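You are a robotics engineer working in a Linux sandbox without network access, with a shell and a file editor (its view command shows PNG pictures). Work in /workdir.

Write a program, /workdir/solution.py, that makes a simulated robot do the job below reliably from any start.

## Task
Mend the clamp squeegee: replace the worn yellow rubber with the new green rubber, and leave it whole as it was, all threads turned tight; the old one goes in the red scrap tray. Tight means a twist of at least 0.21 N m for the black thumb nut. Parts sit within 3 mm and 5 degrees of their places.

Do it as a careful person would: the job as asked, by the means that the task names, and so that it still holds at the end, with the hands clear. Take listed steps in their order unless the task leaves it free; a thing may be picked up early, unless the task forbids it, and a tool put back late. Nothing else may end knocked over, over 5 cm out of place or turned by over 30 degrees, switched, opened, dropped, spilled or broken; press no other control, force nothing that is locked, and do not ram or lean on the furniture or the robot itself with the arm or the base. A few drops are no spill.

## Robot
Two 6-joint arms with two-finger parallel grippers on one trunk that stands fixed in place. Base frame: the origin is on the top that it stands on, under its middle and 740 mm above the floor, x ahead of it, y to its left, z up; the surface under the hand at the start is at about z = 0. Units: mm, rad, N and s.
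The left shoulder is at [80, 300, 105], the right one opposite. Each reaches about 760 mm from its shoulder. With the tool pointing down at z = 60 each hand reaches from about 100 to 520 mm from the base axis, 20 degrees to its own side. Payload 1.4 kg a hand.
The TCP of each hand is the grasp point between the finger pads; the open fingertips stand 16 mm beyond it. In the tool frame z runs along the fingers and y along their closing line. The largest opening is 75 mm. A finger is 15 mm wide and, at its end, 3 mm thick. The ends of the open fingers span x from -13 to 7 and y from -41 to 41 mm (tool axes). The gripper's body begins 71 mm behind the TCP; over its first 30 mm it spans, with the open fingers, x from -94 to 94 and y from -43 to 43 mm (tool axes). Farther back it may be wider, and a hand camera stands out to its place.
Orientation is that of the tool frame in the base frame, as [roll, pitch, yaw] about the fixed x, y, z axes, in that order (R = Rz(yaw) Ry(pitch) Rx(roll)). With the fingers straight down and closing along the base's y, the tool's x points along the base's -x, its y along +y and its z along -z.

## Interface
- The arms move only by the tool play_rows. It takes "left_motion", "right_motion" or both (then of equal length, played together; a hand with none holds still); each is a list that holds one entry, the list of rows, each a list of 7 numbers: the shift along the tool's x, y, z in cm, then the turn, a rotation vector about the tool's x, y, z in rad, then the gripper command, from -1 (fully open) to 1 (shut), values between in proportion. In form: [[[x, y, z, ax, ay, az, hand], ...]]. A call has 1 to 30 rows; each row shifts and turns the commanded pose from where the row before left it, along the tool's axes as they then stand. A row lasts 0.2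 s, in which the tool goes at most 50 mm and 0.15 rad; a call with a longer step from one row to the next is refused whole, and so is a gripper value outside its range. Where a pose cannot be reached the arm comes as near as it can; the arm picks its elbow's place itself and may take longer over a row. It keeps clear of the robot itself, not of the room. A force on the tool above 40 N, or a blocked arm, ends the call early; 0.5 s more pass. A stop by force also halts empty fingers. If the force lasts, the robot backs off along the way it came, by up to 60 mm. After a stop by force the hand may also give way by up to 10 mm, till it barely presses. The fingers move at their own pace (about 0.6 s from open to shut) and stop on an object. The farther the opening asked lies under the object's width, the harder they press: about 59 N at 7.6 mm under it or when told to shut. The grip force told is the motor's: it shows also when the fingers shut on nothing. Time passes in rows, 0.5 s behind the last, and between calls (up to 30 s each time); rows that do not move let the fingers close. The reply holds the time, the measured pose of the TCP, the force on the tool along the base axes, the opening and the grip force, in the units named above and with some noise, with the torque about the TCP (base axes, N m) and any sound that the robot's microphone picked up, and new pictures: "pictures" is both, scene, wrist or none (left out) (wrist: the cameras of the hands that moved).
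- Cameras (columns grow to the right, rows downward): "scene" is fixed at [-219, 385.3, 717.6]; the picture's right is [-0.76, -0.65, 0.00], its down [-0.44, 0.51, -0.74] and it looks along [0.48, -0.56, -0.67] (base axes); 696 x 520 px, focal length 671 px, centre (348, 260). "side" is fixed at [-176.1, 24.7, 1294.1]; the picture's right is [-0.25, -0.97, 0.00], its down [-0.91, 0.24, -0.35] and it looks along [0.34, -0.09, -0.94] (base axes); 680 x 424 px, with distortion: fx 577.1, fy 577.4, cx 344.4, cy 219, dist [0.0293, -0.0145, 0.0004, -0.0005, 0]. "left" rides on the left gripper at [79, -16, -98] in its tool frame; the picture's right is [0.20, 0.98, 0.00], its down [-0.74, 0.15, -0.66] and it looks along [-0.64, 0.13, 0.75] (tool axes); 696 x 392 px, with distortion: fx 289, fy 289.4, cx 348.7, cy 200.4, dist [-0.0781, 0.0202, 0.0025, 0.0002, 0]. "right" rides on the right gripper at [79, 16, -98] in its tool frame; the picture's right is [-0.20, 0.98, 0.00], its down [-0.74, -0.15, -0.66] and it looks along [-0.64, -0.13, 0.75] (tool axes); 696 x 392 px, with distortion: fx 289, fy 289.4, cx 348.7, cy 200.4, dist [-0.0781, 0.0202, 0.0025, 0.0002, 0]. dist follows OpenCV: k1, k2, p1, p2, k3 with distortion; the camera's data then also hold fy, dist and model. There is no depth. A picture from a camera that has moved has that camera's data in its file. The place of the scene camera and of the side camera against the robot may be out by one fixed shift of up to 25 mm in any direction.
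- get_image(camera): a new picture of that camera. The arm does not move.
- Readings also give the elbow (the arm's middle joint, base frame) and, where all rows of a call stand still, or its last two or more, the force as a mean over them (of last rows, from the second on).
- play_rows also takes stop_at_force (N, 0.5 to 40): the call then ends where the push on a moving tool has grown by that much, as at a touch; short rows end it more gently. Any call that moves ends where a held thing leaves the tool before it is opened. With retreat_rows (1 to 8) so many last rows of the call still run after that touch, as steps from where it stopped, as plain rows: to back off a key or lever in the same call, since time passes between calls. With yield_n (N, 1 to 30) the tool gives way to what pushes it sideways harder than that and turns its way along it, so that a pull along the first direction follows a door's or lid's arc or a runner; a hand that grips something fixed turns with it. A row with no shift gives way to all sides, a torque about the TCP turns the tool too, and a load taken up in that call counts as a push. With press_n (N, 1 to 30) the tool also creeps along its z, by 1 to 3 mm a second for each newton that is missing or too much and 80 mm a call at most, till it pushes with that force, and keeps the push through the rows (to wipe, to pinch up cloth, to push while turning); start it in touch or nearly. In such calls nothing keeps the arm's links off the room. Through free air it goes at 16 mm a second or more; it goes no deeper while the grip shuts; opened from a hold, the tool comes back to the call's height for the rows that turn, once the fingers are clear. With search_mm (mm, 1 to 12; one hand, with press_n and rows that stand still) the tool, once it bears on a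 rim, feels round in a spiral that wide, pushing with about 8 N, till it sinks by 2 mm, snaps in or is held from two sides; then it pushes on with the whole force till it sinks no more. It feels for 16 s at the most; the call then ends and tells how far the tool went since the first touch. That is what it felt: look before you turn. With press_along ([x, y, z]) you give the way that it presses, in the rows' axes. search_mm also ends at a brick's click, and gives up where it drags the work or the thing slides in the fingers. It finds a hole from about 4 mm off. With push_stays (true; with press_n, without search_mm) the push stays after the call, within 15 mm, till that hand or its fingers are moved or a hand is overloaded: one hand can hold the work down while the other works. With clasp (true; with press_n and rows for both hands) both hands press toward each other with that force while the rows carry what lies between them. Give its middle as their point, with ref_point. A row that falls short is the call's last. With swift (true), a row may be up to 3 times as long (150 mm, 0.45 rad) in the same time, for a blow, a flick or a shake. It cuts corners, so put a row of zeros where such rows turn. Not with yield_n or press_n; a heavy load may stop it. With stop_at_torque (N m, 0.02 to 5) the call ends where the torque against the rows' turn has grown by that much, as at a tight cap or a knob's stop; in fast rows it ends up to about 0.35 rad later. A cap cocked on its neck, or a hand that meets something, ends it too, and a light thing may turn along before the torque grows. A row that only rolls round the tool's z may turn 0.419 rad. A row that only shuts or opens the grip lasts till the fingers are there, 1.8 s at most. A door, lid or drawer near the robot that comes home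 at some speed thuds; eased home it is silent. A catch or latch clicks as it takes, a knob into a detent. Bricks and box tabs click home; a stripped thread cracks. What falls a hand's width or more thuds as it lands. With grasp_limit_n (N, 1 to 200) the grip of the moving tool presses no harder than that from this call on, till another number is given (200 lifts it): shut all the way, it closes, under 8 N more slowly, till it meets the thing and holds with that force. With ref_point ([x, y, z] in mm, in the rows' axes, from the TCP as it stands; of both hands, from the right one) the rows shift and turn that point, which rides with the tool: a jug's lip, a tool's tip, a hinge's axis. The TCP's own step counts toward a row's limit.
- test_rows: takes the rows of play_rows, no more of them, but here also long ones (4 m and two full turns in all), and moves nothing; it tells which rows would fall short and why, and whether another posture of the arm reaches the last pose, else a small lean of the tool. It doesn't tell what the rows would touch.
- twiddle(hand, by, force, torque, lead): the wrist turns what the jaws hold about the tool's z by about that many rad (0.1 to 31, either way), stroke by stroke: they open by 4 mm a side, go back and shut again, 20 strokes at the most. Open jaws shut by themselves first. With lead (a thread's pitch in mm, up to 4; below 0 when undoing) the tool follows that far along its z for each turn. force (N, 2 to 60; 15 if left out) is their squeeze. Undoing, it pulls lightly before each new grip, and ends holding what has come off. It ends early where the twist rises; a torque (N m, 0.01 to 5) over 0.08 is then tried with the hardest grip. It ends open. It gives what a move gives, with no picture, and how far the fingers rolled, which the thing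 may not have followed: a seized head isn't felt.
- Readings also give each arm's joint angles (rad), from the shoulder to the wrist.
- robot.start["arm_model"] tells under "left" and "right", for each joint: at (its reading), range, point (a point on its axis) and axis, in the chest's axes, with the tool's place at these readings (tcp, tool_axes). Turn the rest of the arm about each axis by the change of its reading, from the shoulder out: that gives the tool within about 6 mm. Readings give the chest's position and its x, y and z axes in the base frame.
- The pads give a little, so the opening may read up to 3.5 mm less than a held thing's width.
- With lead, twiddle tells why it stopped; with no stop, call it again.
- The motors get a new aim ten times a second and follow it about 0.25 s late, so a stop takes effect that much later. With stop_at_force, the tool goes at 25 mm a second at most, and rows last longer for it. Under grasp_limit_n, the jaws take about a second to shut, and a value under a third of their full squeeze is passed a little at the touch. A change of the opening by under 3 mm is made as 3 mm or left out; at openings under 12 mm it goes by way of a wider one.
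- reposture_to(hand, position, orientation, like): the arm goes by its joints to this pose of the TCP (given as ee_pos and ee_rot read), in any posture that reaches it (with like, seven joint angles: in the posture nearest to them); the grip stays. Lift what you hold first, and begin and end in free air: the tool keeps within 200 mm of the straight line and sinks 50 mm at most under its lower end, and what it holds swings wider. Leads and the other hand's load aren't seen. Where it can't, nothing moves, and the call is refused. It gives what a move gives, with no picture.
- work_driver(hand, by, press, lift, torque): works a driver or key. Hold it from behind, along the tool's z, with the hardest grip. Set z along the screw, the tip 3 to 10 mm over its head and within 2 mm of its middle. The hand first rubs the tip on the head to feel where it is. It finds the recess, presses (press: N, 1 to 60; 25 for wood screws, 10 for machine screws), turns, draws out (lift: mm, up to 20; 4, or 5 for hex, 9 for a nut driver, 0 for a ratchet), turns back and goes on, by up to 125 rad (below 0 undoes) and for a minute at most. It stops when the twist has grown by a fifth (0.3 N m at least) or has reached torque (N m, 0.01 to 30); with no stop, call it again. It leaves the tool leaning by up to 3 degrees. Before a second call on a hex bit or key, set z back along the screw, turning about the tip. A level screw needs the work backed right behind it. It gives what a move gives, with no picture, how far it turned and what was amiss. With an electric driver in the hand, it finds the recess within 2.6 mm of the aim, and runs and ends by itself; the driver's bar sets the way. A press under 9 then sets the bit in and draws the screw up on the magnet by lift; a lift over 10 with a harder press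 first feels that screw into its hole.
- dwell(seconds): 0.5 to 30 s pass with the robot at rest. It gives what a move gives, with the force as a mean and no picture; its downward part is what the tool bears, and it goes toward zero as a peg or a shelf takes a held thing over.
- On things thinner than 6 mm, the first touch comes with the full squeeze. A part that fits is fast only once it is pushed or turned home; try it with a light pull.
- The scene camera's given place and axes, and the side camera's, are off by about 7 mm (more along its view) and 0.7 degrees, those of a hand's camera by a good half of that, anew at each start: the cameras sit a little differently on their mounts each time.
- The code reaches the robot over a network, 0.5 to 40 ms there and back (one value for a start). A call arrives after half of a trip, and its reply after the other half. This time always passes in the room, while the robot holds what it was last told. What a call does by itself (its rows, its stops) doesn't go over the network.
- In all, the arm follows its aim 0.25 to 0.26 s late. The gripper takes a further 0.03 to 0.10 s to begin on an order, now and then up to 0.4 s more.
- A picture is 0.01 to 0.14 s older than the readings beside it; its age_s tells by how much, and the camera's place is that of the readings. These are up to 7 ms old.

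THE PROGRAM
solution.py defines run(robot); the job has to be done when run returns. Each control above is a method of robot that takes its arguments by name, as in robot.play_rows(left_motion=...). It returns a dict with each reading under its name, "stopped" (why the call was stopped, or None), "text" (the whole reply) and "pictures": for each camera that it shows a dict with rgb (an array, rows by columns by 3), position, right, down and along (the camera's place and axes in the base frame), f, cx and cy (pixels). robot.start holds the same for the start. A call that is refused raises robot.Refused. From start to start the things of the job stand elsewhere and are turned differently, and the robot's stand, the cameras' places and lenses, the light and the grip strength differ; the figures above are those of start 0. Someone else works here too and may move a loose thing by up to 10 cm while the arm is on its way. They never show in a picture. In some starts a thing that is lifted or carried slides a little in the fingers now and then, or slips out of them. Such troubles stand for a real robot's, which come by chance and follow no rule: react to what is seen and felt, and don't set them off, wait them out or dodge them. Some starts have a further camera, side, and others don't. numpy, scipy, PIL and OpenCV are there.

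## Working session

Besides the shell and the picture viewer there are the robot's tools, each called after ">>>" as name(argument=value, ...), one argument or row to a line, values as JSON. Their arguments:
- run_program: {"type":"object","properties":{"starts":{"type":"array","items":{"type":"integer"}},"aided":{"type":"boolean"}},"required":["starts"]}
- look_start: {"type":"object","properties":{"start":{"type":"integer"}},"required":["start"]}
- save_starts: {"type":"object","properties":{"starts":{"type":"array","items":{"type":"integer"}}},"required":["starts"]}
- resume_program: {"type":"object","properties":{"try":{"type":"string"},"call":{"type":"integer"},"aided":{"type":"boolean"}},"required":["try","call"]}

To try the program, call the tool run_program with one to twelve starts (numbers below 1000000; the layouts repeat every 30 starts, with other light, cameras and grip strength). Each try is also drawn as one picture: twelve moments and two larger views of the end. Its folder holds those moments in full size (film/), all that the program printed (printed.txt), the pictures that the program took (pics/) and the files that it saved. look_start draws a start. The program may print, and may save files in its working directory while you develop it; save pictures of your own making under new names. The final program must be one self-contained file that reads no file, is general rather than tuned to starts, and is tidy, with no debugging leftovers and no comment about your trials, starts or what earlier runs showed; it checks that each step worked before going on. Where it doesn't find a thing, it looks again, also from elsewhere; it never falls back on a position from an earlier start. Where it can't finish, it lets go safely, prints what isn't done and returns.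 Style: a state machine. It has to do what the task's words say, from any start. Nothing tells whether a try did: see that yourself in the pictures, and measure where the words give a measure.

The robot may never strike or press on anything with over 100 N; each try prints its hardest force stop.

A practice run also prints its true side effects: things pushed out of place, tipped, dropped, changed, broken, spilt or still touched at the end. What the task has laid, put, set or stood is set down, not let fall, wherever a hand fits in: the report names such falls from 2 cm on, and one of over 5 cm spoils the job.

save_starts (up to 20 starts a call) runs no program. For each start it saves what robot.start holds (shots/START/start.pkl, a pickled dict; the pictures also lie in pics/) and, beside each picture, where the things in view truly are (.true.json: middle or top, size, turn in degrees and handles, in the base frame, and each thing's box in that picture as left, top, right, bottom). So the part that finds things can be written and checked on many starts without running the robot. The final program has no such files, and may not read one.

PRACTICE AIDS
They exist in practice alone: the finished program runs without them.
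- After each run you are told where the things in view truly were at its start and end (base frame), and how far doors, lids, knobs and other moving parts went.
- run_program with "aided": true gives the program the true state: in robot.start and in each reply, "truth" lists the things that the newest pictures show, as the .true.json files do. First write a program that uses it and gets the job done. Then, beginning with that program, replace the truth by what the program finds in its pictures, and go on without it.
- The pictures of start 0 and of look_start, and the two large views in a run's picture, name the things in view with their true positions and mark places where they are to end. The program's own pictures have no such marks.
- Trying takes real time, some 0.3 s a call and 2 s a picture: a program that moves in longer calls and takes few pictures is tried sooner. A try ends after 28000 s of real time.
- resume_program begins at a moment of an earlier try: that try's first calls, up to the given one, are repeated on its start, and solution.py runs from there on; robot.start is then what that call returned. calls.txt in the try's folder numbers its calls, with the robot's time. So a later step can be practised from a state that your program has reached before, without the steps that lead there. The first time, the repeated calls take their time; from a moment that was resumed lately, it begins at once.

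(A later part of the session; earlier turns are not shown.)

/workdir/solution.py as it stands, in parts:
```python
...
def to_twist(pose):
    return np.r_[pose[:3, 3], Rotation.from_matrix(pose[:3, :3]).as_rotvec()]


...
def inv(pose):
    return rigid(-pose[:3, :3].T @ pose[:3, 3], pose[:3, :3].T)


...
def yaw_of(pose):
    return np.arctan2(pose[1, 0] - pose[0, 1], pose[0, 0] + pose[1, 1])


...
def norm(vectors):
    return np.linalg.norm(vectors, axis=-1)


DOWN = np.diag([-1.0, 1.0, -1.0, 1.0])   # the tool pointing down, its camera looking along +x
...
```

```bash
cd /workdir/dev && ls -la . src && cat src/a_geom.py src/b_vision.py
```

```text
.:
total 120
drwxr-xr-x 3 agent agent  4096 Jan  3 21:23 .
drwxr-xr-x 8 agent agent  4096 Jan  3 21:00 ..
-rw-r--r-- 1 agent agent   773 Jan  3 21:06 an1.py
-rw-r--r-- 1 agent agent  1441 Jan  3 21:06 an2.py
-rw-r--r-- 1 agent agent  4145 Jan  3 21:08 an3.py
-rw-r--r-- 1 agent agent  1743 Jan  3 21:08 an4.py
-rw-r--r-- 1 agent agent  1421 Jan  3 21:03 base0.py
-rw-r--r-- 1 agent agent 28730 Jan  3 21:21 core.py
-rw-r--r-- 1 agent agent  1347 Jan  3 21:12 dbg.py
-rw-r--r-- 1 agent agent  1180 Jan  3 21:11 dimfit.py
-rw-r--r-- 1 agent agent  2272 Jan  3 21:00 exp1.py
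-rw-r--r-- 1 agent agent  1199 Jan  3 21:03 exp2.py
-rw-r--r-- 1 agent agent  1822 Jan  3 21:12 exp3.py
-rw-r--r-- 1 agent agent  1042 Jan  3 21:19 exp4.py
-rw-r--r-- 1 agent agent  1357 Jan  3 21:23 exp5.py
-rw-r--r-- 1 agent agent  1256 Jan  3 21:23 expbase.py
-rw-r--r-- 1 agent agent  1383 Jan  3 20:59 kin.py
-rw-r--r-- 1 agent agent   772 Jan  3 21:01 mont.py
drwxr-xr-x 2 agent agent  4096 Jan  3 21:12 src
-rw-r--r-- 1 agent agent  2331 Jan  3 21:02 vis0.py
-rw-r--r-- 1 agent agent  7728 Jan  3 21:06 vis1.py

src:
total 48
drwxr-xr-x 2 agent agent  4096 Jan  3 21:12 .
drwxr-xr-x 3 agent agent  4096 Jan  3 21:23 ..
-rw-r--r-- 1 agent agent  1596 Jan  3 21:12 a_geom.py
-rw-r--r-- 1 agent agent  8439 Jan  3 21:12 b_vision.py
-rw-r--r-- 1 agent agent  2414 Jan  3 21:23 c_things.py
-rw-r--r-- 1 agent agent 10053 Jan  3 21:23 d_arm.py
-rw-r--r-- 1 agent agent  4979 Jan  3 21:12 e_scene.py
"""Mend the clamp squeegee: swap its worn yellow rubber for the new green one.

All places are kept in the board's frame: the origin lies on the table top, under the middle
between the two studs; x points to the handle's grip, y along the studs, z up (mm, rad).
The hand cameras tie the arms to that frame by fitting the parts' outlines to their pictures.
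"""
import cv2
import numpy as np
from scipy import ndimage
from scipy.spatial import ConvexHull
from scipy.spatial.transform import Rotation

DEG = np.pi / 180


# ---------------------------------------------------------------- rigid transforms

def rigid(position, rotation):
    pose = np.eye(4)
    pose[:3, :3], pose[:3, 3] = rotation, position
    return pose


def from_twist(twist):
    return rigid(twist[:3], cv2.Rodrigues(np.array(twist[3:], float))[0])


def to_twist(pose):
    return np.r_[pose[:3, 3], Rotation.from_matrix(pose[:3, :3]).as_rotvec()]


def at(x=0.0, y=0.0, z=0.0, yaw=0.0):
    return from_twist([x, y, z, 0, 0, yaw])


def inv(pose):
    return rigid(-pose[:3, :3].T @ pose[:3, 3], pose[:3, :3].T)


def apply(pose, points):
    return np.asarray(points) @ pose[:3, :3].T + pose[:3, 3]


def yaw_of(pose):
    return np.arctan2(pose[1, 0] - pose[0, 1], pose[0, 0] + pose[1, 1])


def tilt_of(pose):
    return np.arccos(np.clip(abs(pose[2, 2]), 0, 1))


def wrap(angle, period=2 * np.pi):
    return (angle + period / 2) % period - period / 2


def norm(vectors):
    return np.linalg.norm(vectors, axis=-1)


DOWN = np.diag([-1.0, 1.0, -1.0, 1.0])   # the tool pointing down, its camera looking along +x


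# ---------------------------------------------------------------- pictures

def ramp(value, zero, one):
    return np.clip((value - zero) / (one - zero), 0, 1)


def looks_like(rgb, material, level):
    """How well colours match a material (0 to 1); 'a|b' is either, '~a' is anything else."""
    if material[0] == '~':
        return 1 - looks_like(rgb, material[1:], level)
    if '|' in material:
        return np.max([looks_like(rgb, name, level) for name in material.split('|')], axis=0)
    green = rgb[..., 1] + 4
    r, b, light = np.log((rgb[..., 0] + 4) / green), np.log((rgb[..., 2] + 4) / green), green / level
    ruddy = r + 0.45 * b
    if material == 'wood':
        return (ramp(r, .02, .08) * ramp(ruddy, .14, .07) * ramp(b, -.12, -.2)
                * ramp(b, -.8, -.62) * ramp(light, .35, .55))
    if material == 'mat':
        return ramp(r, .02, -.06) * ramp(r, -.45, -.3)
    if material == 'green':
        return ramp(r, -.18, -.3) * ramp(r + b, -.42, -.56)
    if material == 'red':
        return ramp(r, .5, .7) * ramp(b, -.6, -.45)
    if material == 'yellow':
        return ramp(b, -.48, -.62) * ramp(r, .42, .32) * ramp(r, 0, .1) * ramp(light, .35, .5)
    if material == 'brown':
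        return ramp(ruddy, .04, .1) * ramp(r, .7, .55) * ramp(light, .85, .65)
    if material == 'black':
        return ramp(light, .62, .42) * ramp(ruddy, .12, .06) * ramp(r, -.2, -.1)
    if material == 'metal':
        return ramp(b, -.24, -.12) * ramp(abs(r - .02), .16, .09) * ramp(light, .3, .45)
    return np.ones_like(green)


class View:
    """One picture with its lens; `hidden` marks the pixels that the fingers cover."""

    def __init__(self, picture):
        self.rgb = picture['rgb'].astype(np.float32)
        self.size = np.array(self.rgb.shape[1::-1])
        self.focal = np.array([picture['f'], picture.get('fy', picture['f'])])
        self.centre = np.array([picture['cx'], picture['cy']])
        self.dist = picture.get('dist', np.zeros(5))
        axes = np.array([picture['right'], picture['down'], picture['along']]).T
        self.told_pose = rigid(picture['position'], Rotation.from_matrix(axes).as_matrix())
        self.hidden = np.zeros(self.rgb.shape[:2], np.uint8)
        self.level = 160.0

    def project(self, points):
        """Pixels of points given in the camera's axes."""
        xy = np.clip(points[..., :2] / np.maximum(points[..., 2:], 1e-3), -2, 2)
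        x, y = xy[..., 0], xy[..., 1]
        k1, k2, p1, p2, k3 = self.dist
        r2 = x * x + y * y
        radial = 1 + r2 * (k1 + r2 * (k2 + r2 * k3))
        bent = [x * radial + 2 * p1 * x * y + p2 * (r2 + 2 * x * x),
                y * radial + 2 * p2 * x * y + p1 * (r2 + 2 * y * y)]
        return np.stack(bent, axis=-1) * self.focal + self.centre

    def colours(self, pixels):
        return cv2.remap(self.rgb, pixels.astype(np.float32), None, cv2.INTER_LINEAR,
                         borderMode=cv2.BORDER_REPLICATE)

    def sees(self, pixels):
        return cv2.remap(self.hidden, pixels.astype(np.float32), None, cv2.INTER_NEAREST,
                         borderMode=cv2.BORDER_CONSTANT, borderValue=255) == 0

    def find_edges(self, pixels, normals, inner, outer, window):
        """Offset along each normal to the best edge from `inner` to `outer`, and its quality."""
        steps = np.arange(-window - 3, window + 3.01, 0.5)
        line = pixels[:, None] + steps[None, :, None] * normals[:, None]
        across = (normals[:, ::-1] * [-1, 1])[:, None]
        profile = sum(self.colours(line + shift * across) for shift in (-1.2, 0, 1.2)) / 3
        seen = self.sees(line)
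        smooth = ndimage.uniform_filter1d(profile, 3, axis=1)
        inside, outside = smooth[:, 2:-10], smooth[:, 10:-2]
        change = (outside - inside) / (norm(outside - inside)[..., None] + 1e-6)
        slope = 2 * ndimage.gaussian_filter1d(profile, 1.4, axis=1, order=1)
        before, here, after = [(slope[:, 6 + k:len(steps) - 6 + k] * change).sum(2) for k in (-1, 0, 1)]
        quality = (looks_like(inside, inner, self.level) * looks_like(outside, outer, self.level)
                   * ramp(here, 1.5, 6) * (here >= before) * (here > after)
                   * (seen[:, 2:-10] & seen[:, 6:-6] & seen[:, 10:-2]))
        offsets = steps[6:-6]
        merit = quality * np.sqrt(np.maximum(here, 0)) * (1 - 0.4 * (offsets / window) ** 2)
        best = np.arange(len(pixels)), np.argmax(merit, axis=1)
        fine = 0.25 * (after - before)[best] / np.maximum((2 * here - before - after)[best], 1e-6)
        return offsets[best[1]] + np.clip(fine, -0.25, 0.25), quality[best]


class Shape:
    """A convex solid or flat face whose outline shows as an edge from `inner` to `outer`."""

    def __init__(self, vertices, inner=None, outer='any', noise=0.5):
        self.vertices = np.array(vertices, float)
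        self.inner, self.outer, self.noise = inner, outer, noise
        self.middle = self.vertices.mean(axis=0)
        self.solid = np.ptp(self.vertices[:, 2]) > 1e-6
        if not self.solid:
            order = np.arange(len(self.vertices))
            self.edges = np.c_[order, np.roll(order, -1)]
            return
        hull = ConvexHull(self.vertices)
        self.planes = hull.equations
        self.walls = np.unique(self.planes.round(6), axis=0)
        creases = [(np.delete(corners, k), (face, other))
                   for face, corners in enumerate(hull.simplices)
                   for k, other in enumerate(hull.neighbors[face])
                   if other > face and abs(self.planes[face] - self.planes[other]).max() > 1e-6]
        self.edges, self.faces = map(np.array, zip(*creases))

    def outline(self, view, pose):
        """Points on the outline as seen with `pose` in the camera, their pixels and normals."""
        edges = self.edges
        if self.solid:
            facing = self.planes @ inv(pose)[:, 3] > 0
            edges = edges[facing[self.faces[:, 0]] != facing[self.faces[:, 1]]]
        first, last = self.vertices[edges[:, 0]], self.vertices[edges[:, 1]]
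        counts = np.ceil(norm(last - first) / 0.7).astype(int)
        edge = np.repeat(np.arange(len(edges)), counts)
        rank = np.arange(len(edge)) - (np.cumsum(counts) - counts)[edge] + 0.5
        step = (last - first)[edge] / counts[edge, None]
        points = first[edge] + rank[:, None] * step
        pixels = view.project(apply(pose, points))
        along = view.project(apply(pose, points + step)) - pixels
        in_picture = (apply(pose, points)[:, 2] > 20) & ((pixels > 3) & (pixels < view.size - 4)).all(1)
        length = norm(along) * in_picture
        spacing = np.clip(length.sum() / 24, 1, 4)
        keep = np.diff(np.cumsum(length) // spacing, prepend=0) > 0
        points, pixels = points[keep], pixels[keep]
        normals = along[keep, ::-1] * [-1, 1] / length[keep, None]
        outward = pixels - view.project(apply(pose, points + 0.01 * (self.middle - points)))
        return points, pixels, normals * np.sign((normals * outward).sum(1))[:, None]

    def covers(self, eye, points, margin):
        """Which of the points this solid, grown by `margin`, hides from the eye."""
        height = self.walls[:, :3] @ eye + self.walls[:, 3] - margin
        rate = (points - eye) @ self.walls[:, :3].T
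        cut = -height / np.where(abs(rate) < 1e-9, 1e-9, rate)
        enter, leave = np.where(rate < 0, cut, 0).max(1), np.where(rate >= 0, cut, 9).min(1)
        return (enter < leave) & (enter < 1)


def box(x0, x1, y0, y1, z0, z1, radius=0.0):
    corners = np.array([(x, y, z) for x in (x0 + radius, x1 - radius)
                        for y in (y0 + radius, y1 - radius) for z in (z0 + radius, z1 - radius)])
    if not radius:
        return corners
    angles = np.linspace(0, np.pi / 2, 5)
    octant = np.unique(np.round([(np.cos(e) * np.cos(a), np.cos(e) * np.sin(a), np.sin(e))
                                 for e in angles for a in angles], 9), axis=0)
    return np.vstack([c + radius * octant * np.sign(c - corners.mean(0)) for c in corners])


def rectangle(x0, x1, y0, y1, z):
    return [(x0, y0, z), (x1, y0, z), (x1, y1, z), (x0, y1, z)]


def circle(x, y, z, radius):
    angles = np.arange(24) * np.pi / 12
    return np.c_[x + radius * np.cos(angles), y + radius * np.sin(angles), np.full(24, z)]


def cylinder(x, y, z0, z1, radius):
    return np.vstack([circle(x, y, z0, radius), circle(x, y, z1, radius)])
```

```bash
cd /workdir/dev && cat src/c_things.py src/d_arm.py src/e_scene.py
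```

```text
# ---------------------------------------------------------------- the things of the job

BOARD_TOP, PLATE_TOP, RUBBER_TOP, BAR_TOP, STUD_TOP, TRAY_FLOOR = 9.0, 17.0, 26.0, 38.0, 46.0, 13.0
STUDS = (-60.0, 60.0)


def spread(xy, z, tilt, yaw):
    """Covariance of a pose from its deviations in mm and degrees."""
    return np.diag(np.square([xy, xy, z, tilt * DEG, tilt * DEG, yaw * DEG])) + 1e-12 * np.eye(6)


class Thing:
    """A rigid thing; a part's origin is on its underside, in the middle between its holes."""

    def __init__(self, name, shapes, pose, doubt):
        self.name, self.shapes, self.pose, self.doubt = name, shapes, pose, doubt
        self.holder = None   # while an arm holds it, `pose` is given in that arm's tool frame
        self.match = 0.0     # the share of its outline that the last picture bore out
        self.shown = 0       # how many points of its outline that picture could show


def make_things():
    def rubber(colour):
        return [Shape(box(-35, 15, -100, 100, 0, 9), colour, '~' + colour)] + [
            Shape(circle(0, y, 9, 3.5), 'any', colour) for y in STUDS]

    def nut():
        return [Shape(cylinder(0, 0, 4, 16, 13.7), 'black', '~black', 1.0),
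                Shape(circle(0, 0, 16, 3.15), 'any', 'black')]

    things = [
        Thing('board', [Shape(rectangle(-160, 120, -370, 370, BOARD_TOP), 'wood', 'mat', 0.4)], at(),
              spread(0, 0, 0, 0)),
        Thing('handle', [Shape(box(49, 90, -99.8, 99.8, 18, 38.5, 7), 'brown', '~brown', 0.7),
                         Shape(box(-15, 90, -100, 100, BOARD_TOP, PLATE_TOP))], at(), spread(0.3, 0, 0, 0.2)),
        Thing('tray', [Shape(box(-55, 55, -125, 125, 0, 22, 3), 'red', '~red', 1.5)],
              at(-20, -270, BOARD_TOP, -np.pi / 2), spread(3, 1, 0, 1)),
        Thing('old', rubber('yellow'), at(z=PLATE_TOP), spread(0.3, 0, 0, 0.2)),
        Thing('new', rubber('green'), at(-20, 335, PLATE_TOP, np.pi / 2), spread(3, 0, 0, 1)),
        Thing('bar', [Shape(box(-14, 14, -100, 100, 0, 12)), Shape(rectangle(-14, 14, -100, 100, 11.8), 'metal')]
              + [Shape(circle(0, y, 12, 3.5), 'any', 'metal') for y in STUDS], at(z=RUBBER_TOP), spread(0.3, 0, 0, 0.2)),
        Thing('nut0', nut(), at(0, STUDS[0], BAR_TOP), spread(0.3, 0, 0, 0)),
        Thing('nut1', nut(), at(0, STUDS[1], BAR_TOP), spread(0.3, 0, 0, 0))]
    return {thing.name: thing for thing in things}


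# ---------------------------------------------------------------- the arms

class Chain:
    """The joints of one arm, as the robot describes them."""

    def __init__(self, model, chest):
        self.used = [i for i, axis in enumerate(model['axis']) if norm(axis) > 0.5]
        self.home = np.array(model['at'])[self.used]
        self.low, self.high = np.array(model['range'])[self.used].T + [[0.03], [-0.03]]
        self.points = apply(chest, np.array(model['point'])[self.used])
        axes = np.array(model['axis'])[self.used] @ chest[:3, :3].T
        self.axes = axes / norm(axes)[:, None]
        tool_axes = Rotation.from_matrix(np.array(model['tool_axes']).T).as_matrix()
        self.tool = chest @ rigid(model['tcp'], tool_axes)

    def forward(self, joints, with_jacobian=False):
        pose, axes, points = np.eye(4), [], []
        for axis, point, turn in zip(self.axes, self.points, joints - self.home):
            axes.append(pose[:3, :3] @ axis)
            points.append(apply(pose, point))
            rotation = cv2.Rodrigues(axis * turn)[0]
            pose = pose @ rigid(point - rotation @ point, rotation)
        pose = pose @ self.tool
        if with_jacobian:
            return pose, np.c_[np.cross(axes, pose[:3, 3] - np.array(points)), axes].T
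        return pose

    def inverse(self, goal, joints):
        """Joints for a pose; at a joint's limit the tool leans rather than miss the place."""
        weight = np.array([1, 1, 1, 40, 40, 40])
        for _ in range(40):
            pose, jacobian = self.forward(joints, True)
            turn = Rotation.from_matrix(goal[:3, :3] @ pose[:3, :3].T).as_rotvec()
            error = np.r_[goal[:3, 3] - pose[:3, 3], turn] * weight
            free = np.ones(6, bool)
            for _ in range(2):
                part = jacobian * weight[:, None] * free
                step = np.linalg.solve(part.T @ part + 4 * np.eye(6), part.T @ error)
                free = ~(((joints <= self.low) & (step < 0)) | ((joints >= self.high) & (step > 0)))
            joints = np.clip(joints + step / max(1, abs(step).max() / 0.25), self.low, self.high)
            if abs(step).max() < 2e-5:
                break
        return joints


# The outline of the finger on the tool's +y side, y counted from its pad.
FINGER = np.array([[-43.1, 1.66, -27.35], [-7.1, -0.19, 13.56], [4.59, 0.32, 15.41],
                   [5.75, 2.74, 14.96], [5.95, 7.5, -12.71], [6.12, 25.0, -55.0]])
FINGER_ROOT = np.array([[7.0, 27.0, -58.0], [7.0, 28.0, -75.0], [-60.0, 0.0, -75.0]])
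FINGER_TIP = 15.8
FULL_OPENING = 75.0
SHIVER = np.array([1, 1, -1, 1, 1, 1])


class Arm:
    """One arm: where its tool truly is on the board, and how to bring it somewhere else.

    `errors` holds the six joints' offsets from their readings, then the board's x, y, z and yaw
    in the base frame. `lag` is how far each joint's command is ahead of the joint by friction.
    """
    ERROR_START = np.r_[np.full(6, 2.5 * DEG), 20, 20, 1.5, 2 * DEG]
    ERROR_DRIFT = np.r_[np.array([0.2, 0.1, 0.1, 0.12, 0.15, 0.1]) * DEG, 0.1, 0.1, 0.1, 0]

    def __init__(self, robot, side):
        self.robot, self.side = robot, side
        start = robot.start
        self.chain = Chain(start['arm_model'][side], rigid(start['chest position'], np.array(start['chest axes']).T))
        self.errors, self.doubt = np.zeros(10), np.diag(self.ERROR_START ** 2)
        self.friction = np.array([0.25, 0.55, 0.47, 0.3, 0.32, 0.38]) * DEG
        self.lag = np.zeros(6)
        self.opening = FULL_OPENING
        self.note(start)
        self.command = self.plan = self.joints
        self.mount = inv(self.chain.forward(self.joints)) @ View(start['pictures'][side]).told_pose

    def note(self, reply):
        """Take in the readings of a reply."""
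        def reading(name):
            return np.array(reply[f'{self.side}_{name}'])
        pose = rigid(reading('ee_pos'), Rotation.from_euler('xyz', reading('ee_rot')).as_matrix())
        self.joints = self.chain.inverse(pose, reading('joint angles')[self.chain.used])
        self.width, self.force = float(reading('grip_width')), reading('ft_force')
        self.reply = reply
        return reply

    def tool(self, errors=None, joints=None):
        errors = self.errors if errors is None else errors
        joints = self.joints if joints is None else joints
        return inv(at(*errors[6:])) @ self.chain.forward(joints + errors[:6])

    def joints_for(self, pose, near):
        offsets = self.errors[:6]
        chain = self.chain
        low, high = chain.low, chain.high
        chain.low, chain.high = low + offsets, high + offsets
        joints = chain.inverse(at(*self.errors[6:]) @ pose, near + offsets) - offsets
        chain.low, chain.high = low, high
        return joints

    def finger(self, side, points=FINGER):
        return (points + [0, self.width / 2, 0]) * [1, side, 1]

    def view(self):
        """The hand camera's picture, with the fingers masked."""
        if self.side not in self.reply['pictures']:
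            self.reply = dict(self.reply, pictures=self.robot.get_image(camera=self.side)['pictures'])
        view = View(self.reply['pictures'][self.side])
        body = np.array([[7, -70, -68], [7, 0, -68], [7, 70, -68], [7, 70, -95], [7, -70, -95]])
        for outline in [self.finger(side, np.vstack([FINGER, FINGER_ROOT])) for side in (-1, 1)] + [body]:
            corners = view.project(apply(inv(self.mount), outline)).round().astype(np.int32)
            cv2.fillPoly(view.hidden, [corners], 255)
        view.hidden = cv2.dilate(view.hidden, np.ones((5, 5), np.uint8))
        return view

    def calibrate_mount(self):
        """Find how the camera sits on the hand from the outline of the fingers."""
        view = self.view()
        view.hidden[:] = 0
        counts = [20, 5, 2, 10, 20]
        piece = np.repeat(np.arange(5), counts)
        share = np.concatenate([np.arange(1, n + 1) / (n + 1) for n in counts])[:, None]
        points, ahead = [np.vstack([self.finger(side, FINGER[piece] + part * np.diff(FINGER, axis=0)[piece])
                                    for side in (-1, 1)]) for part in (share, share + 0.01)]
        sides = np.repeat([-1, 1], len(piece))[:, None]
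        scale = np.array([3, 3, 3, 0.003, 0.003, 0.003])
        told = inv(self.chain.forward(self.joints)) @ view.told_pose

        def pixels(shift, which=points):
            return view.project(apply(inv(told @ from_twist(shift * scale)), which))

        shift = np.zeros(6)
        for window in (28, 16, 8, 4, 3):
            along = pixels(shift, ahead) - pixels(shift)
            normals = along[:, ::-1] * [1, -1] * sides / norm(along)[:, None]
            offsets, quality = view.find_edges(pixels(shift), normals, 'black', '~black', window)
            found = pixels(shift) + offsets[:, None] * normals
            for _ in range(4):
                misses = ((pixels(shift) - found) * normals).sum(1)
                slopes = np.array([((pixels(shift + 1e-3 * unit) - pixels(shift)) * normals).sum(1) * 1e3
                                   for unit in np.eye(6)])
                weighted = slopes * 2 * (quality > 0.3) / (1 + (4 * misses / window) ** 2) ** 2
                shift = shift - np.linalg.solve(weighted @ slopes.T + np.eye(6), weighted @ misses + shift)
        self.mount = told @ from_twist(shift * scale)
        return np.mean((quality > 0.3) & (abs(misses) < 0.8))

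    def play(self, commands, opening=None, rest=1, look=False, **options):
        """Send the joints through `commands`; returns why the robot stopped early, if it did."""
        self.opening = self.opening if opening is None else opening
        grip = float(np.clip(1 - 2 * self.opening / FULL_OPENING, -1, 1))
        poses = [self.chain.forward(joints) for joints in [self.command, *commands]]
        steps = [to_twist(inv(a) @ b) for a, b in zip(poses, poses[1:])] + [np.zeros(6)] * rest
        rows = [[*(step * [.1, .1, .1, 1, 1, 1]).tolist(), grip] for step in steps]
        self.command = commands[-1] if len(commands) else self.command
        for first in range(0, len(rows), 30):
            pictures = 'wrist' if look and first + 30 >= len(rows) else 'none'
            motion = {f'{self.side}_motion': [rows[first:first + 30]]}
            if self.note(self.robot.play_rows(**motion, pictures=pictures, **options))['stopped']:
                break
        return self.reply['stopped']

    def route(self, goals, step, turn):
        """Commands along straight lines through the goals, ahead by what friction holds back."""
        pose, commands = self.tool(joints=self.plan), []
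        for goal in goals:
            twist = to_twist(inv(pose) @ goal)
            count = int(max(1, np.ceil(norm(twist[:3]) / step), np.ceil(norm(twist[3:]) / turn)))
            for k in range(1, count + 1):
                joints = self.joints_for(pose @ from_twist(twist * k / count), self.plan)
                self.lag = np.clip(self.lag + 3 * (joints - self.plan), -self.friction, self.friction)
                self.plan = joints
                commands.append(joints + self.lag)
            pose = goal
        return commands

    def resync(self, share=1.0):
        """In free air, learn from where the joints came to rest where the command stands."""
        self.plan = self.plan + share * (self.joints - self.plan)
        self.command = self.plan + self.lag

    def move(self, *goals, step=25.0, turn=0.11, settle=False, free=True, **options):
        """Go through the goals. To settle, a fading shiver then frees the joints of their friction."""
        commands = self.route(goals, step, turn)
        if settle:
            commands += [self.plan + (-1) ** k * size * self.friction * SHIVER
                         for k, size in enumerate(np.linspace(2.6, 0, 10))]
            self.lag = np.zeros(6)
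        stopped = self.play(commands, **options)
        if stopped:
            self.lag = np.zeros(6)
        if free or stopped:
            self.resync()
        return stopped


# ---------------------------------------------------------------- what the cameras tell

class Scene:
    """The things and where they are; each picture corrects them and the arm that took it."""

    def __init__(self):
        self.things = make_things()

    def pose(self, thing):
        return thing.holder.tool() @ thing.pose if thing.holder else thing.pose

    def edges(self, view, things, poses, window):
        """For each thing: visible outline points, the edges found for them, normals and weights."""
        result = []
        for thing, pose in zip(things, poses):
            parts = [(np.zeros((0, 3)), np.zeros((0, 2)), np.zeros((0, 2)), np.zeros(0))]
            for shape in thing.shapes:
                if not shape.inner:
                    continue
                points, pixels, normals = shape.outline(view, pose)
                if not len(points):
                    continue
                shown = view.sees(pixels[None])[0]
                for other, other_pose in zip(things, poses):
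                    back = inv(other_pose)
                    for cover in other.shapes:
                        if cover.solid and cover is not shape:
                            shown &= ~cover.covers(back[:3, 3], apply(back @ pose, points),
                                                   -0.4 if other is thing else 0.6)
                if shown.any():
                    points, pixels, normals = points[shown], pixels[shown], normals[shown]
                    offsets, quality = view.find_edges(pixels, normals, shape.inner, shape.outer, window)
                    weights = quality * (quality > 0.2) / shape.noise ** 2
                    parts.append((points, pixels + offsets[:, None] * normals, normals, weights))
            result.append([np.concatenate(column) for column in zip(*parts)])
        return result

    def fit(self, arm, view, windows=(8, 4, 2.5)):
        """Correct the arm's errors and the things' poses by the outlines in a hand picture."""
        things = [thing for thing in self.things.values() if thing.holder in (None, arm)]
        blocks = [slice(10 + 6 * k, 16 + 6 * k) for k in range(len(things))]
        size = 10 + 6 * len(things)
        root = np.zeros((size, size))
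        root[:10, :10] = np.linalg.cholesky(arm.doubt + np.diag(arm.ERROR_DRIFT ** 2))
        for thing, block in zip(things, blocks):
            root[block, block] = np.linalg.cholesky(thing.doubt)

        def place(change):
            camera = arm.tool(arm.errors + change[:10]) @ arm.mount
            return camera, [inv(arm.mount if thing.holder else camera) @ thing.pose @ from_twist(change[block])
                            for thing, block in zip(things, blocks)]

        def linearise(change, found):
            camera, poses = place(change)
            motion = np.array([to_twist(inv(camera) @ arm.tool(arm.errors + change[:10] + 1e-5 * unit) @ arm.mount)
                               for unit in np.eye(10)]).T * 1e5
            misses, slopes = [], []
            for thing, block, pose, (points, pixels, normals, _) in zip(things, blocks, poses, found):
                seen = apply(pose, points)
                miss = ((view.project(seen) - pixels) * normals).sum(1)
                pull = np.array([((view.project(seen + 1e-3 * unit) - pixels) * normals).sum(1) - miss
                                 for unit in np.eye(3)]).T * 1e3
                own = pull @ pose[:3, :3]
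                slope = np.zeros((len(points), size))
                slope[:, block] = np.c_[own, np.cross(points, own)]
                if not thing.holder:
                    slope[:, :10] = -np.c_[pull, np.cross(seen, pull)] @ motion
                misses.append(miss)
                slopes.append(slope)
            return misses, np.vstack(slopes) @ root

        state = np.zeros(size)
        for window in windows:
            found = self.edges(view, things, place(root @ state)[1], window)
            trust = 0.15 * np.concatenate([part[3] for part in found])
            for tolerance in (window / 2, window / 4, window / 5):
                misses, slopes = linearise(root @ state, found)
                miss = np.concatenate(misses)
                weighted = slopes.T * trust / (1 + (miss / max(tolerance, 0.7)) ** 2) ** 2
                information = weighted @ slopes + np.eye(size)
                state = state - np.linalg.solve(information, weighted @ miss + state)
        change, doubt = root @ state, root @ np.linalg.solve(information, root.T)
        misses = linearise(change, found)[0]
        arm.errors, arm.doubt = arm.errors + change[:10], doubt[:10, :10]
        for thing, block, miss, part in zip(things, blocks, misses, found):
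            thing.pose, thing.doubt = thing.pose @ from_twist(change[block]), doubt[block, block]
            thing.shown = len(miss)
            thing.match = np.sum((abs(miss) < 1.2) & (part[3] > 0)) / max(thing.shown, 1)
        return things, found, misses
```

```bash
cd /workdir/dev && cat dbg.py expbase.py exp5.py mont.py; ls ../runs
```

```text
# ---- development hooks
import pickle, os, time, copy
np.set_printoptions(precision=2, suppress=True, linewidth=220)
U6 = np.array([1, 1, 1, 1 / DEG, 1 / DEG, 1 / DEG])
FITS = []
def ps(T, tool=False):
    T = T @ DOWN if tool else T
    e = Rotation.from_matrix(T[:3, :3]).as_euler('zyx', degrees=True)
    return '(%.1f %.1f %.1f | %.1f %.1f %.1f)' % (*T[:3, 3], e[2], e[1], e[0])
def overlay(scene, arm, view, res, s=1.5):
    im = cv2.resize(np.clip(view.rgb, 0, 255).astype(np.uint8), None, fx=s, fy=s, interpolation=cv2.INTER_CUBIC)
    for th, f, m in zip(*res):
        for u, n, w, e in zip(f[1], f[2], f[3], m):
            p = u + n * e
            cv2.circle(im, tuple(np.int32((p + .5) * s)), 0 if w == 0 else 1, (0, 255, 255) if w == 0 else (0, 0, 255) if abs(e) < 1.2 else (255, 0, 255), -1)
    return im
def snap(scene, arm, view, res, tag=''):
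    n = len(FITS)
    FITS.append(dict(side=arm.side, pic=arm.reply['pictures'][arm.side], hidden=np.packbits(view.hidden > 0), tool=arm.tool(), mount=arm.mount, width=arm.width, tag=tag,
                     joints=arm.joints, errors=arm.errors, things={k: (scene.pose(t), bool(t.holder), t.match, t.shown) for k, t in scene.things.items()}))
    os.makedirs('fit', exist_ok=True)
    cv2.imwrite(f'fit/{n:03d}.jpg', overlay(scene, arm, view, res)[..., ::-1], [1, 92])
    return n
def setup(robot):
    T={t['name']:t for t in robot.start['truth'] if 'centre' in t}
    c=T['clamp bar']['centre']; yaw=(T['clamp bar']['yaw']+90)*DEG
    sc=Scene(); R=Arm(robot,'right'); R.errors[6:]=[c[0],c[1],0,yaw]
    def look(arm=R,w=(8,4,2.5),tag=''):
        v=arm.view(); res=sc.fit(arm,v,w); n=snap(sc,arm,v,res,tag)
        print(n,tag,arm.reply['time_s'],ps(arm.tool(),1),arm.force,arm.width,' '.join(f'{t.name}:{t.match:.2f}' for t in res[0] if t.shown>10))
    R.move(at(-45,0,125,30*DEG)@DOWN,look=True)
    print('mount',R.calibrate_mount()); look(w=(40,30,20,12,8,4,2.5))
    return sc,R,look
def truth(r,*names): print('   truth',[(t['name'][:9],t['centre'],t['yaw'],t['tilt']) for t in r.get('truth',[]) if 'centre' in t and any(n in t['name'] for n in names)])
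def extra(r): print('   ',{k:v for k,v in r.items() if k not in('pictures','text','truth') and not k.startswith(('left_','chest','right_elbow','right_joint'))}); print('   TEXT',[l for l in r['text'].split('\n') if ': ' not in l[:25]])
def st(R,tag=''):
    r=R.reply; print('  ',tag,r['time_s'],ps(R.tool(),1),'plan',ps(R.tool(joints=R.plan),1),r.get(R.side+'_mean force',R.force),r[R.side+'_moment'],R.width,r[R.side+'_grasp_force'],r['stopped'] or '',r.get('sound',''))
def run(robot):
    sc,R,look=setup(robot); th=sc.things
    R.move(at(-20,-60,95,70*DEG)@DOWN,look=True); look(w=(16,8,4,2.5))
    y=-60; nut=th['nut0']; az=30*DEG; H=1.65
    R.move(at(0,y,80,az)@DOWN,look=True,settle=True,opening=46); look()
    R.move(at(0,y,57,az)@DOWN,look=True,step=6,settle=True); look(tag='down')
    z=57; 
    for k in range(18):
        R.move(at(0,y,z,az-H)@DOWN,turn=.36,swift=True)
        if k<3: st(R,'back')
        R.play([],opening=0,grasp_limit_n=40 if k==0 else 15)
        if k<3: st(R,'shut')
        z+=2*H/2/np.pi
        if k==0:
            for a in (.04,.08,.12,.16,.2,.3): R.move(at(0,y,z,az-H+a)@DOWN,free=False); st(R,'loosen')
        R.move(at(0,y,z,az+H)@DOWN,turn=.3,swift=True,free=False); st(R,f'turn{k}')
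        if k==2:
            for d in (3,6,9,12,0,-3,-6,-9,-12,0): R.move(at(0,y,z+d,az+H)@DOWN,free=False,rest=3); st(R,f'pull{d}')
        if k>=9:
            R.move(at(0,y,z+6,az+H)@DOWN,free=False,rest=3,look=True); st(R,'pull')
            nut.pose=at(0,y,z-19); nut.doubt=spread(.5,2,0,0); look(); print(ps(nut.pose),ps(th['bar'].pose))
            if R.tool()[2,3]>z+3.5: break
            R.move(at(0,y,z,az+H)@DOWN,free=False)
        R.play([],opening=44)
    R.move(at(0,y,z+15,az+H)@DOWN,look=True); st(R,'up'); truth(R.reply,'nut','bar')
    pickle.dump(FITS,open('fits.pkl','wb'))
import sys
from PIL import Image, ImageDraw
def mont(files,out,cols=3,scale=1.0,crop=None):
    ims=[Image.open(f).convert('RGB') if isinstance(f,str) else Image.fromarray(f) for f in files]
    if crop: ims=[i.crop(crop) for i in ims]
    w=int(max(i.width for i in ims)*scale);h=int(max(i.height for i in ims)*scale)
    W=Image.new('RGB',(w*min(cols,len(ims)),h*((len(ims)+cols-1)//cols)))
    for k,i in enumerate(ims):
        i=i.resize((int(i.width*scale),int(i.height*scale)),Image.LANCZOS)
        if isinstance(files[k],str): ImageDraw.Draw(i).text((4,4),files[k].split('/')[-1],fill=(255,0,255))
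        W.paste(i,(w*(k%cols),h*(k//cols)))
    W.save(out)
if __name__=='__main__':
    mont(sys.argv[3:],'/workdir/tmp/m.png',int(sys.argv[1]),float(sys.argv[2]))
002_start0
003_start0
003_start1
003_start11
003_start2
004_start0
005_start0
005_start11
006_start0
```

View /workdir/start0/pics/000_scene.png

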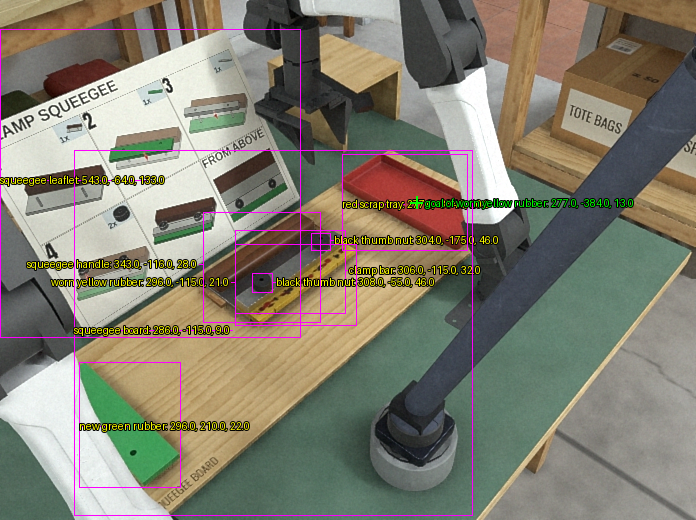

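View /workdir/start0/pics/000_side.png

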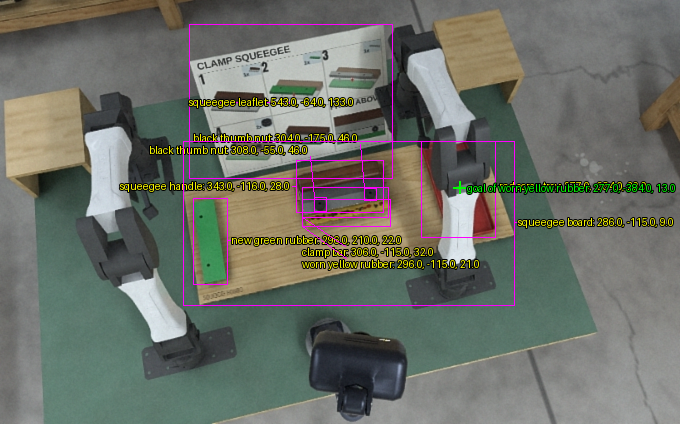

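```bash
cd /workdir && cat runs/006_start0/printed.txt; cat shots/0/pics/000_side.true.json 2>/dev/null | head -c 5000; ls shots/0 shots/0/pics
```

```text
mount 0.8771929824561403
0  2.8 (-46.7 -0.0 123.3 | 0.4 -0.4 31.8) [ 0.3 -0.2 -0.9] 74.9 board:1.00 handle:0.80 tray:0.88 old:0.95 new:0.99 bar:0.93 nut0:0.64 nut1:0.82
1  5.2 (-21.1 -59.4 95.4 | -0.2 -0.0 70.6) [ 0.3  0.8 -0.4] 74.9 board:0.99 handle:0.94 old:0.94 bar:0.89 nut0:0.84 nut1:0.89
2  9.5 (0.6 -60.3 80.1 | 0.2 -0.0 29.8) [0. 0. 0.] 45.8 board:0.97 handle:0.78 tray:0.88 old:0.97 new:1.00 bar:0.96 nut0:0.72 nut1:0.43
3 down 13.2 (0.4 -60.5 56.5 | -0.1 0.1 29.6) [-0.2 -0.4 -0.5] 45.8 board:0.94 handle:0.64 tray:0.78 old:0.96 new:0.94 bar:0.84 nut0:0.56 nut1:0.83
   back 15.0 (0.1 -60.5 57.3 | 0.2 0.0 -64.6) plan (0.1 -60.5 57.3 | 0.2 0.0 -64.6) [-0.9 -0.1 -0.3] [-0.02, -0.01, -0.02] 45.8 0.0  
   shut 16.5 (0.1 -60.9 57.3 | 0.1 0.1 -64.8) plan (0.1 -60.5 57.3 | 0.2 0.0 -64.6) [0.25, 0.1, 0.26] [0.01, -0.1, -0.03] 26.9 35.3  
   loosen 17.4 (-0.4 -59.8 57.1 | -0.3 0.2 -62.7) plan (-0.0 -60.0 57.5 | 0.0 -0.0 -62.2) [ 0.2 -0.9  0.1] [0.02, -0.04, -0.05] 26.9 35.1  
   loosen 18.3 (-0.2 -59.8 57.1 | -0.3 0.2 -60.5) plan (-0.0 -60.0 57.5 | 0.0 -0.0 -60.0) [-0.6 -1.1  1.5] [0.03, 0.05, -0.1] 26.9 35.0  
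   loosen 19.2 (-0.4 -59.6 57.1 | -0.2 0.4 -57.9) plan (-0.0 -60.0 57.5 | 0.0 -0.0 -57.7) [-1.8  0.7 -0.2] [0.02, -0.04, -0.11] 26.9 35.3  
   loosen 20.2 (-0.4 -59.7 57.1 | -0.3 0.2 -55.9) plan (-0.0 -60.0 57.5 | 0.0 -0.0 -55.4) [-0.4  0.1  0.2] [-0.09, 0.02, -0.03] 26.9 35.2  
   loosen 21.1 (-0.4 -59.6 57.1 | -0.3 0.3 -53.2) plan (-0.0 -60.0 57.5 | 0.0 -0.0 -53.1) [-2.  -0.1  0.9] [-0.01, -0.03, -0.1] 26.9 35.2  
   loosen 22.0 (-0.4 -59.6 57.1 | -0.4 0.3 -47.4) plan (0.0 -60.0 57.5 | 0.0 0.0 -47.3) [-1.2 -0.7  0.2] [0.11, -0.11, -0.05] 26.9 35.6  
   turn0 24.7 (-0.1 -59.8 58.6 | -0.3 -0.4 124.6) plan (-0.0 -60.0 57.5 | -0.0 -0.0 124.5) [0.  1.1 1.6] [-0.1, 0.04, -0.06] 26.9 35.3  
Traceback (most recent call last):
  File "solution.py", line 607, in run
    R.move(at(0,y,z,az-H)@DOWN,turn=.36,swift=True)
    ~~~~~~^^^^^^^^^^^^^^^^^^^^^^^^^^^^^^^^^^^^^^^^^
  File "solution.py", line 462, in move
    stopped = self.play(commands, **options)
  File "solution.py", line 432, in play
    if self.note(self.robot.play_rows(**motion, pictures=pictures, **options))['stopped']:
                 ~~~~~~~~~~~~~~~~~~~~^^^^^^^^^^^^^^^^^^^^^^^^^^^^^^^^^^^^^^^^
Refused: row 8 steps farther than a row can; nothing moved
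{"time_s": 0.0, "things": [{"name": "new green rubber", "centre": [296.0, 210.0, 22.0], "size": [200.0, 50.0, 9.0], "yaw": -2.0, "tilt": 0, "foot_top_z": [17.0, 26.0], "box": [193, 198, 227, 284]}, {"name": "clamp bar", "centre": [306.0, -115.0, 32.0], "size": [200.0, 28.0, 12.0], "yaw": -92.0, "tilt": 0, "foot_top_z": [26.0, 38.0], "box": [302, 187, 388, 217]}, {"name": "black thumb nut", "centre": [308.0, -55.0, 46.0], "size": [28.0, 28.0, 16.0], "yaw": -92.0, "tilt": 0, "foot_top_z": [38.0, 54.0], "box": [314, 197, 326, 211]}, {"name": "black thumb nut", "centre": [304.0, -175.0, 46.0], "size": [28.0, 28.0, 16.0], "yaw": -92.0, "tilt": 0, "foot_top_z": [38.0, 54.0], "box": [364, 188, 376, 200]}, {"name": "worn yellow rubber", "centre": [296.0, -115.0, 21.0], "size": [200.0, 50.0, 9.0], "yaw": -92.0, "tilt": 0, "foot_top_z": [17.0, 26.0], "box": [302, 199, 390, 226]}, {"name": "red scrap tray", "top": [277.0, -384.0, 13.0], "size": [240.0, 100.0], "yaw": -2.0}, {"name": "red scrap tray", "centre": [277.0, -384.0, 20.0], "size": [250.0, 110.0, 22.0], "yaw": -2.0, "tilt": 0, "foot_top_z": [9.0, 31.0], "box": [421, 141, 495, 237]}, {"name": "squeegee handle", "centre": [343.0, -116.0, 28.0], "size": [200.0, 105.0, 37.0], "yaw": -92.0, "tilt": 0, "foot_top_z": [9.0, 46.0], "box": [296, 160, 383, 212]}, {"name": "squeegee board", "centre": [286.0, -115.0, 9.0], "size": [740.0, 280.0, 17.0], "yaw": -92.0, "tilt": 0, "foot_top_z": [0.0, 17.0], "box": [183, 141, 514, 305]}, {"name": "squeegee leaflet", "centre": [543.0, -64.0, 133.0], "size": [420.0, 193.0, 265.0], "yaw": -91.0, "tilt": 0, "foot_top_z": [0.0, 265.0], "box": [189, 24, 392, 178]}]}shots/0:
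pics
start.pkl

shots/0/pics:
000_left.json
000_left.png
000_left.true.json
000_right.json
000_right.png
000_right.true.json
000_scene.json
000_scene.png
000_scene.true.json
000_side.json
000_side.png
000_side.true.json
```

```bash
cd /workdir/dev && python3 - <<'E'
s=open('src/d_arm.py').read()
s=s.replace("""            twist = to_twist(inv(pose) @ goal)
            count""","""            twist = to_twist(inv(pose) @ goal)
            if abs(yaw_of(goal @ DOWN) - yaw_of(pose @ DOWN)) > np.pi:   # the wrist has to go the long way
                twist[3:] *= 1 - 2 * np.pi / norm(twist[3:])
            count""")
open('src/d_arm.py','w').write(s)
E
cat src/[a-e]_*.py dbg.py expbase.py exp5.py > ../solution.py
```

```text
(no output)
```

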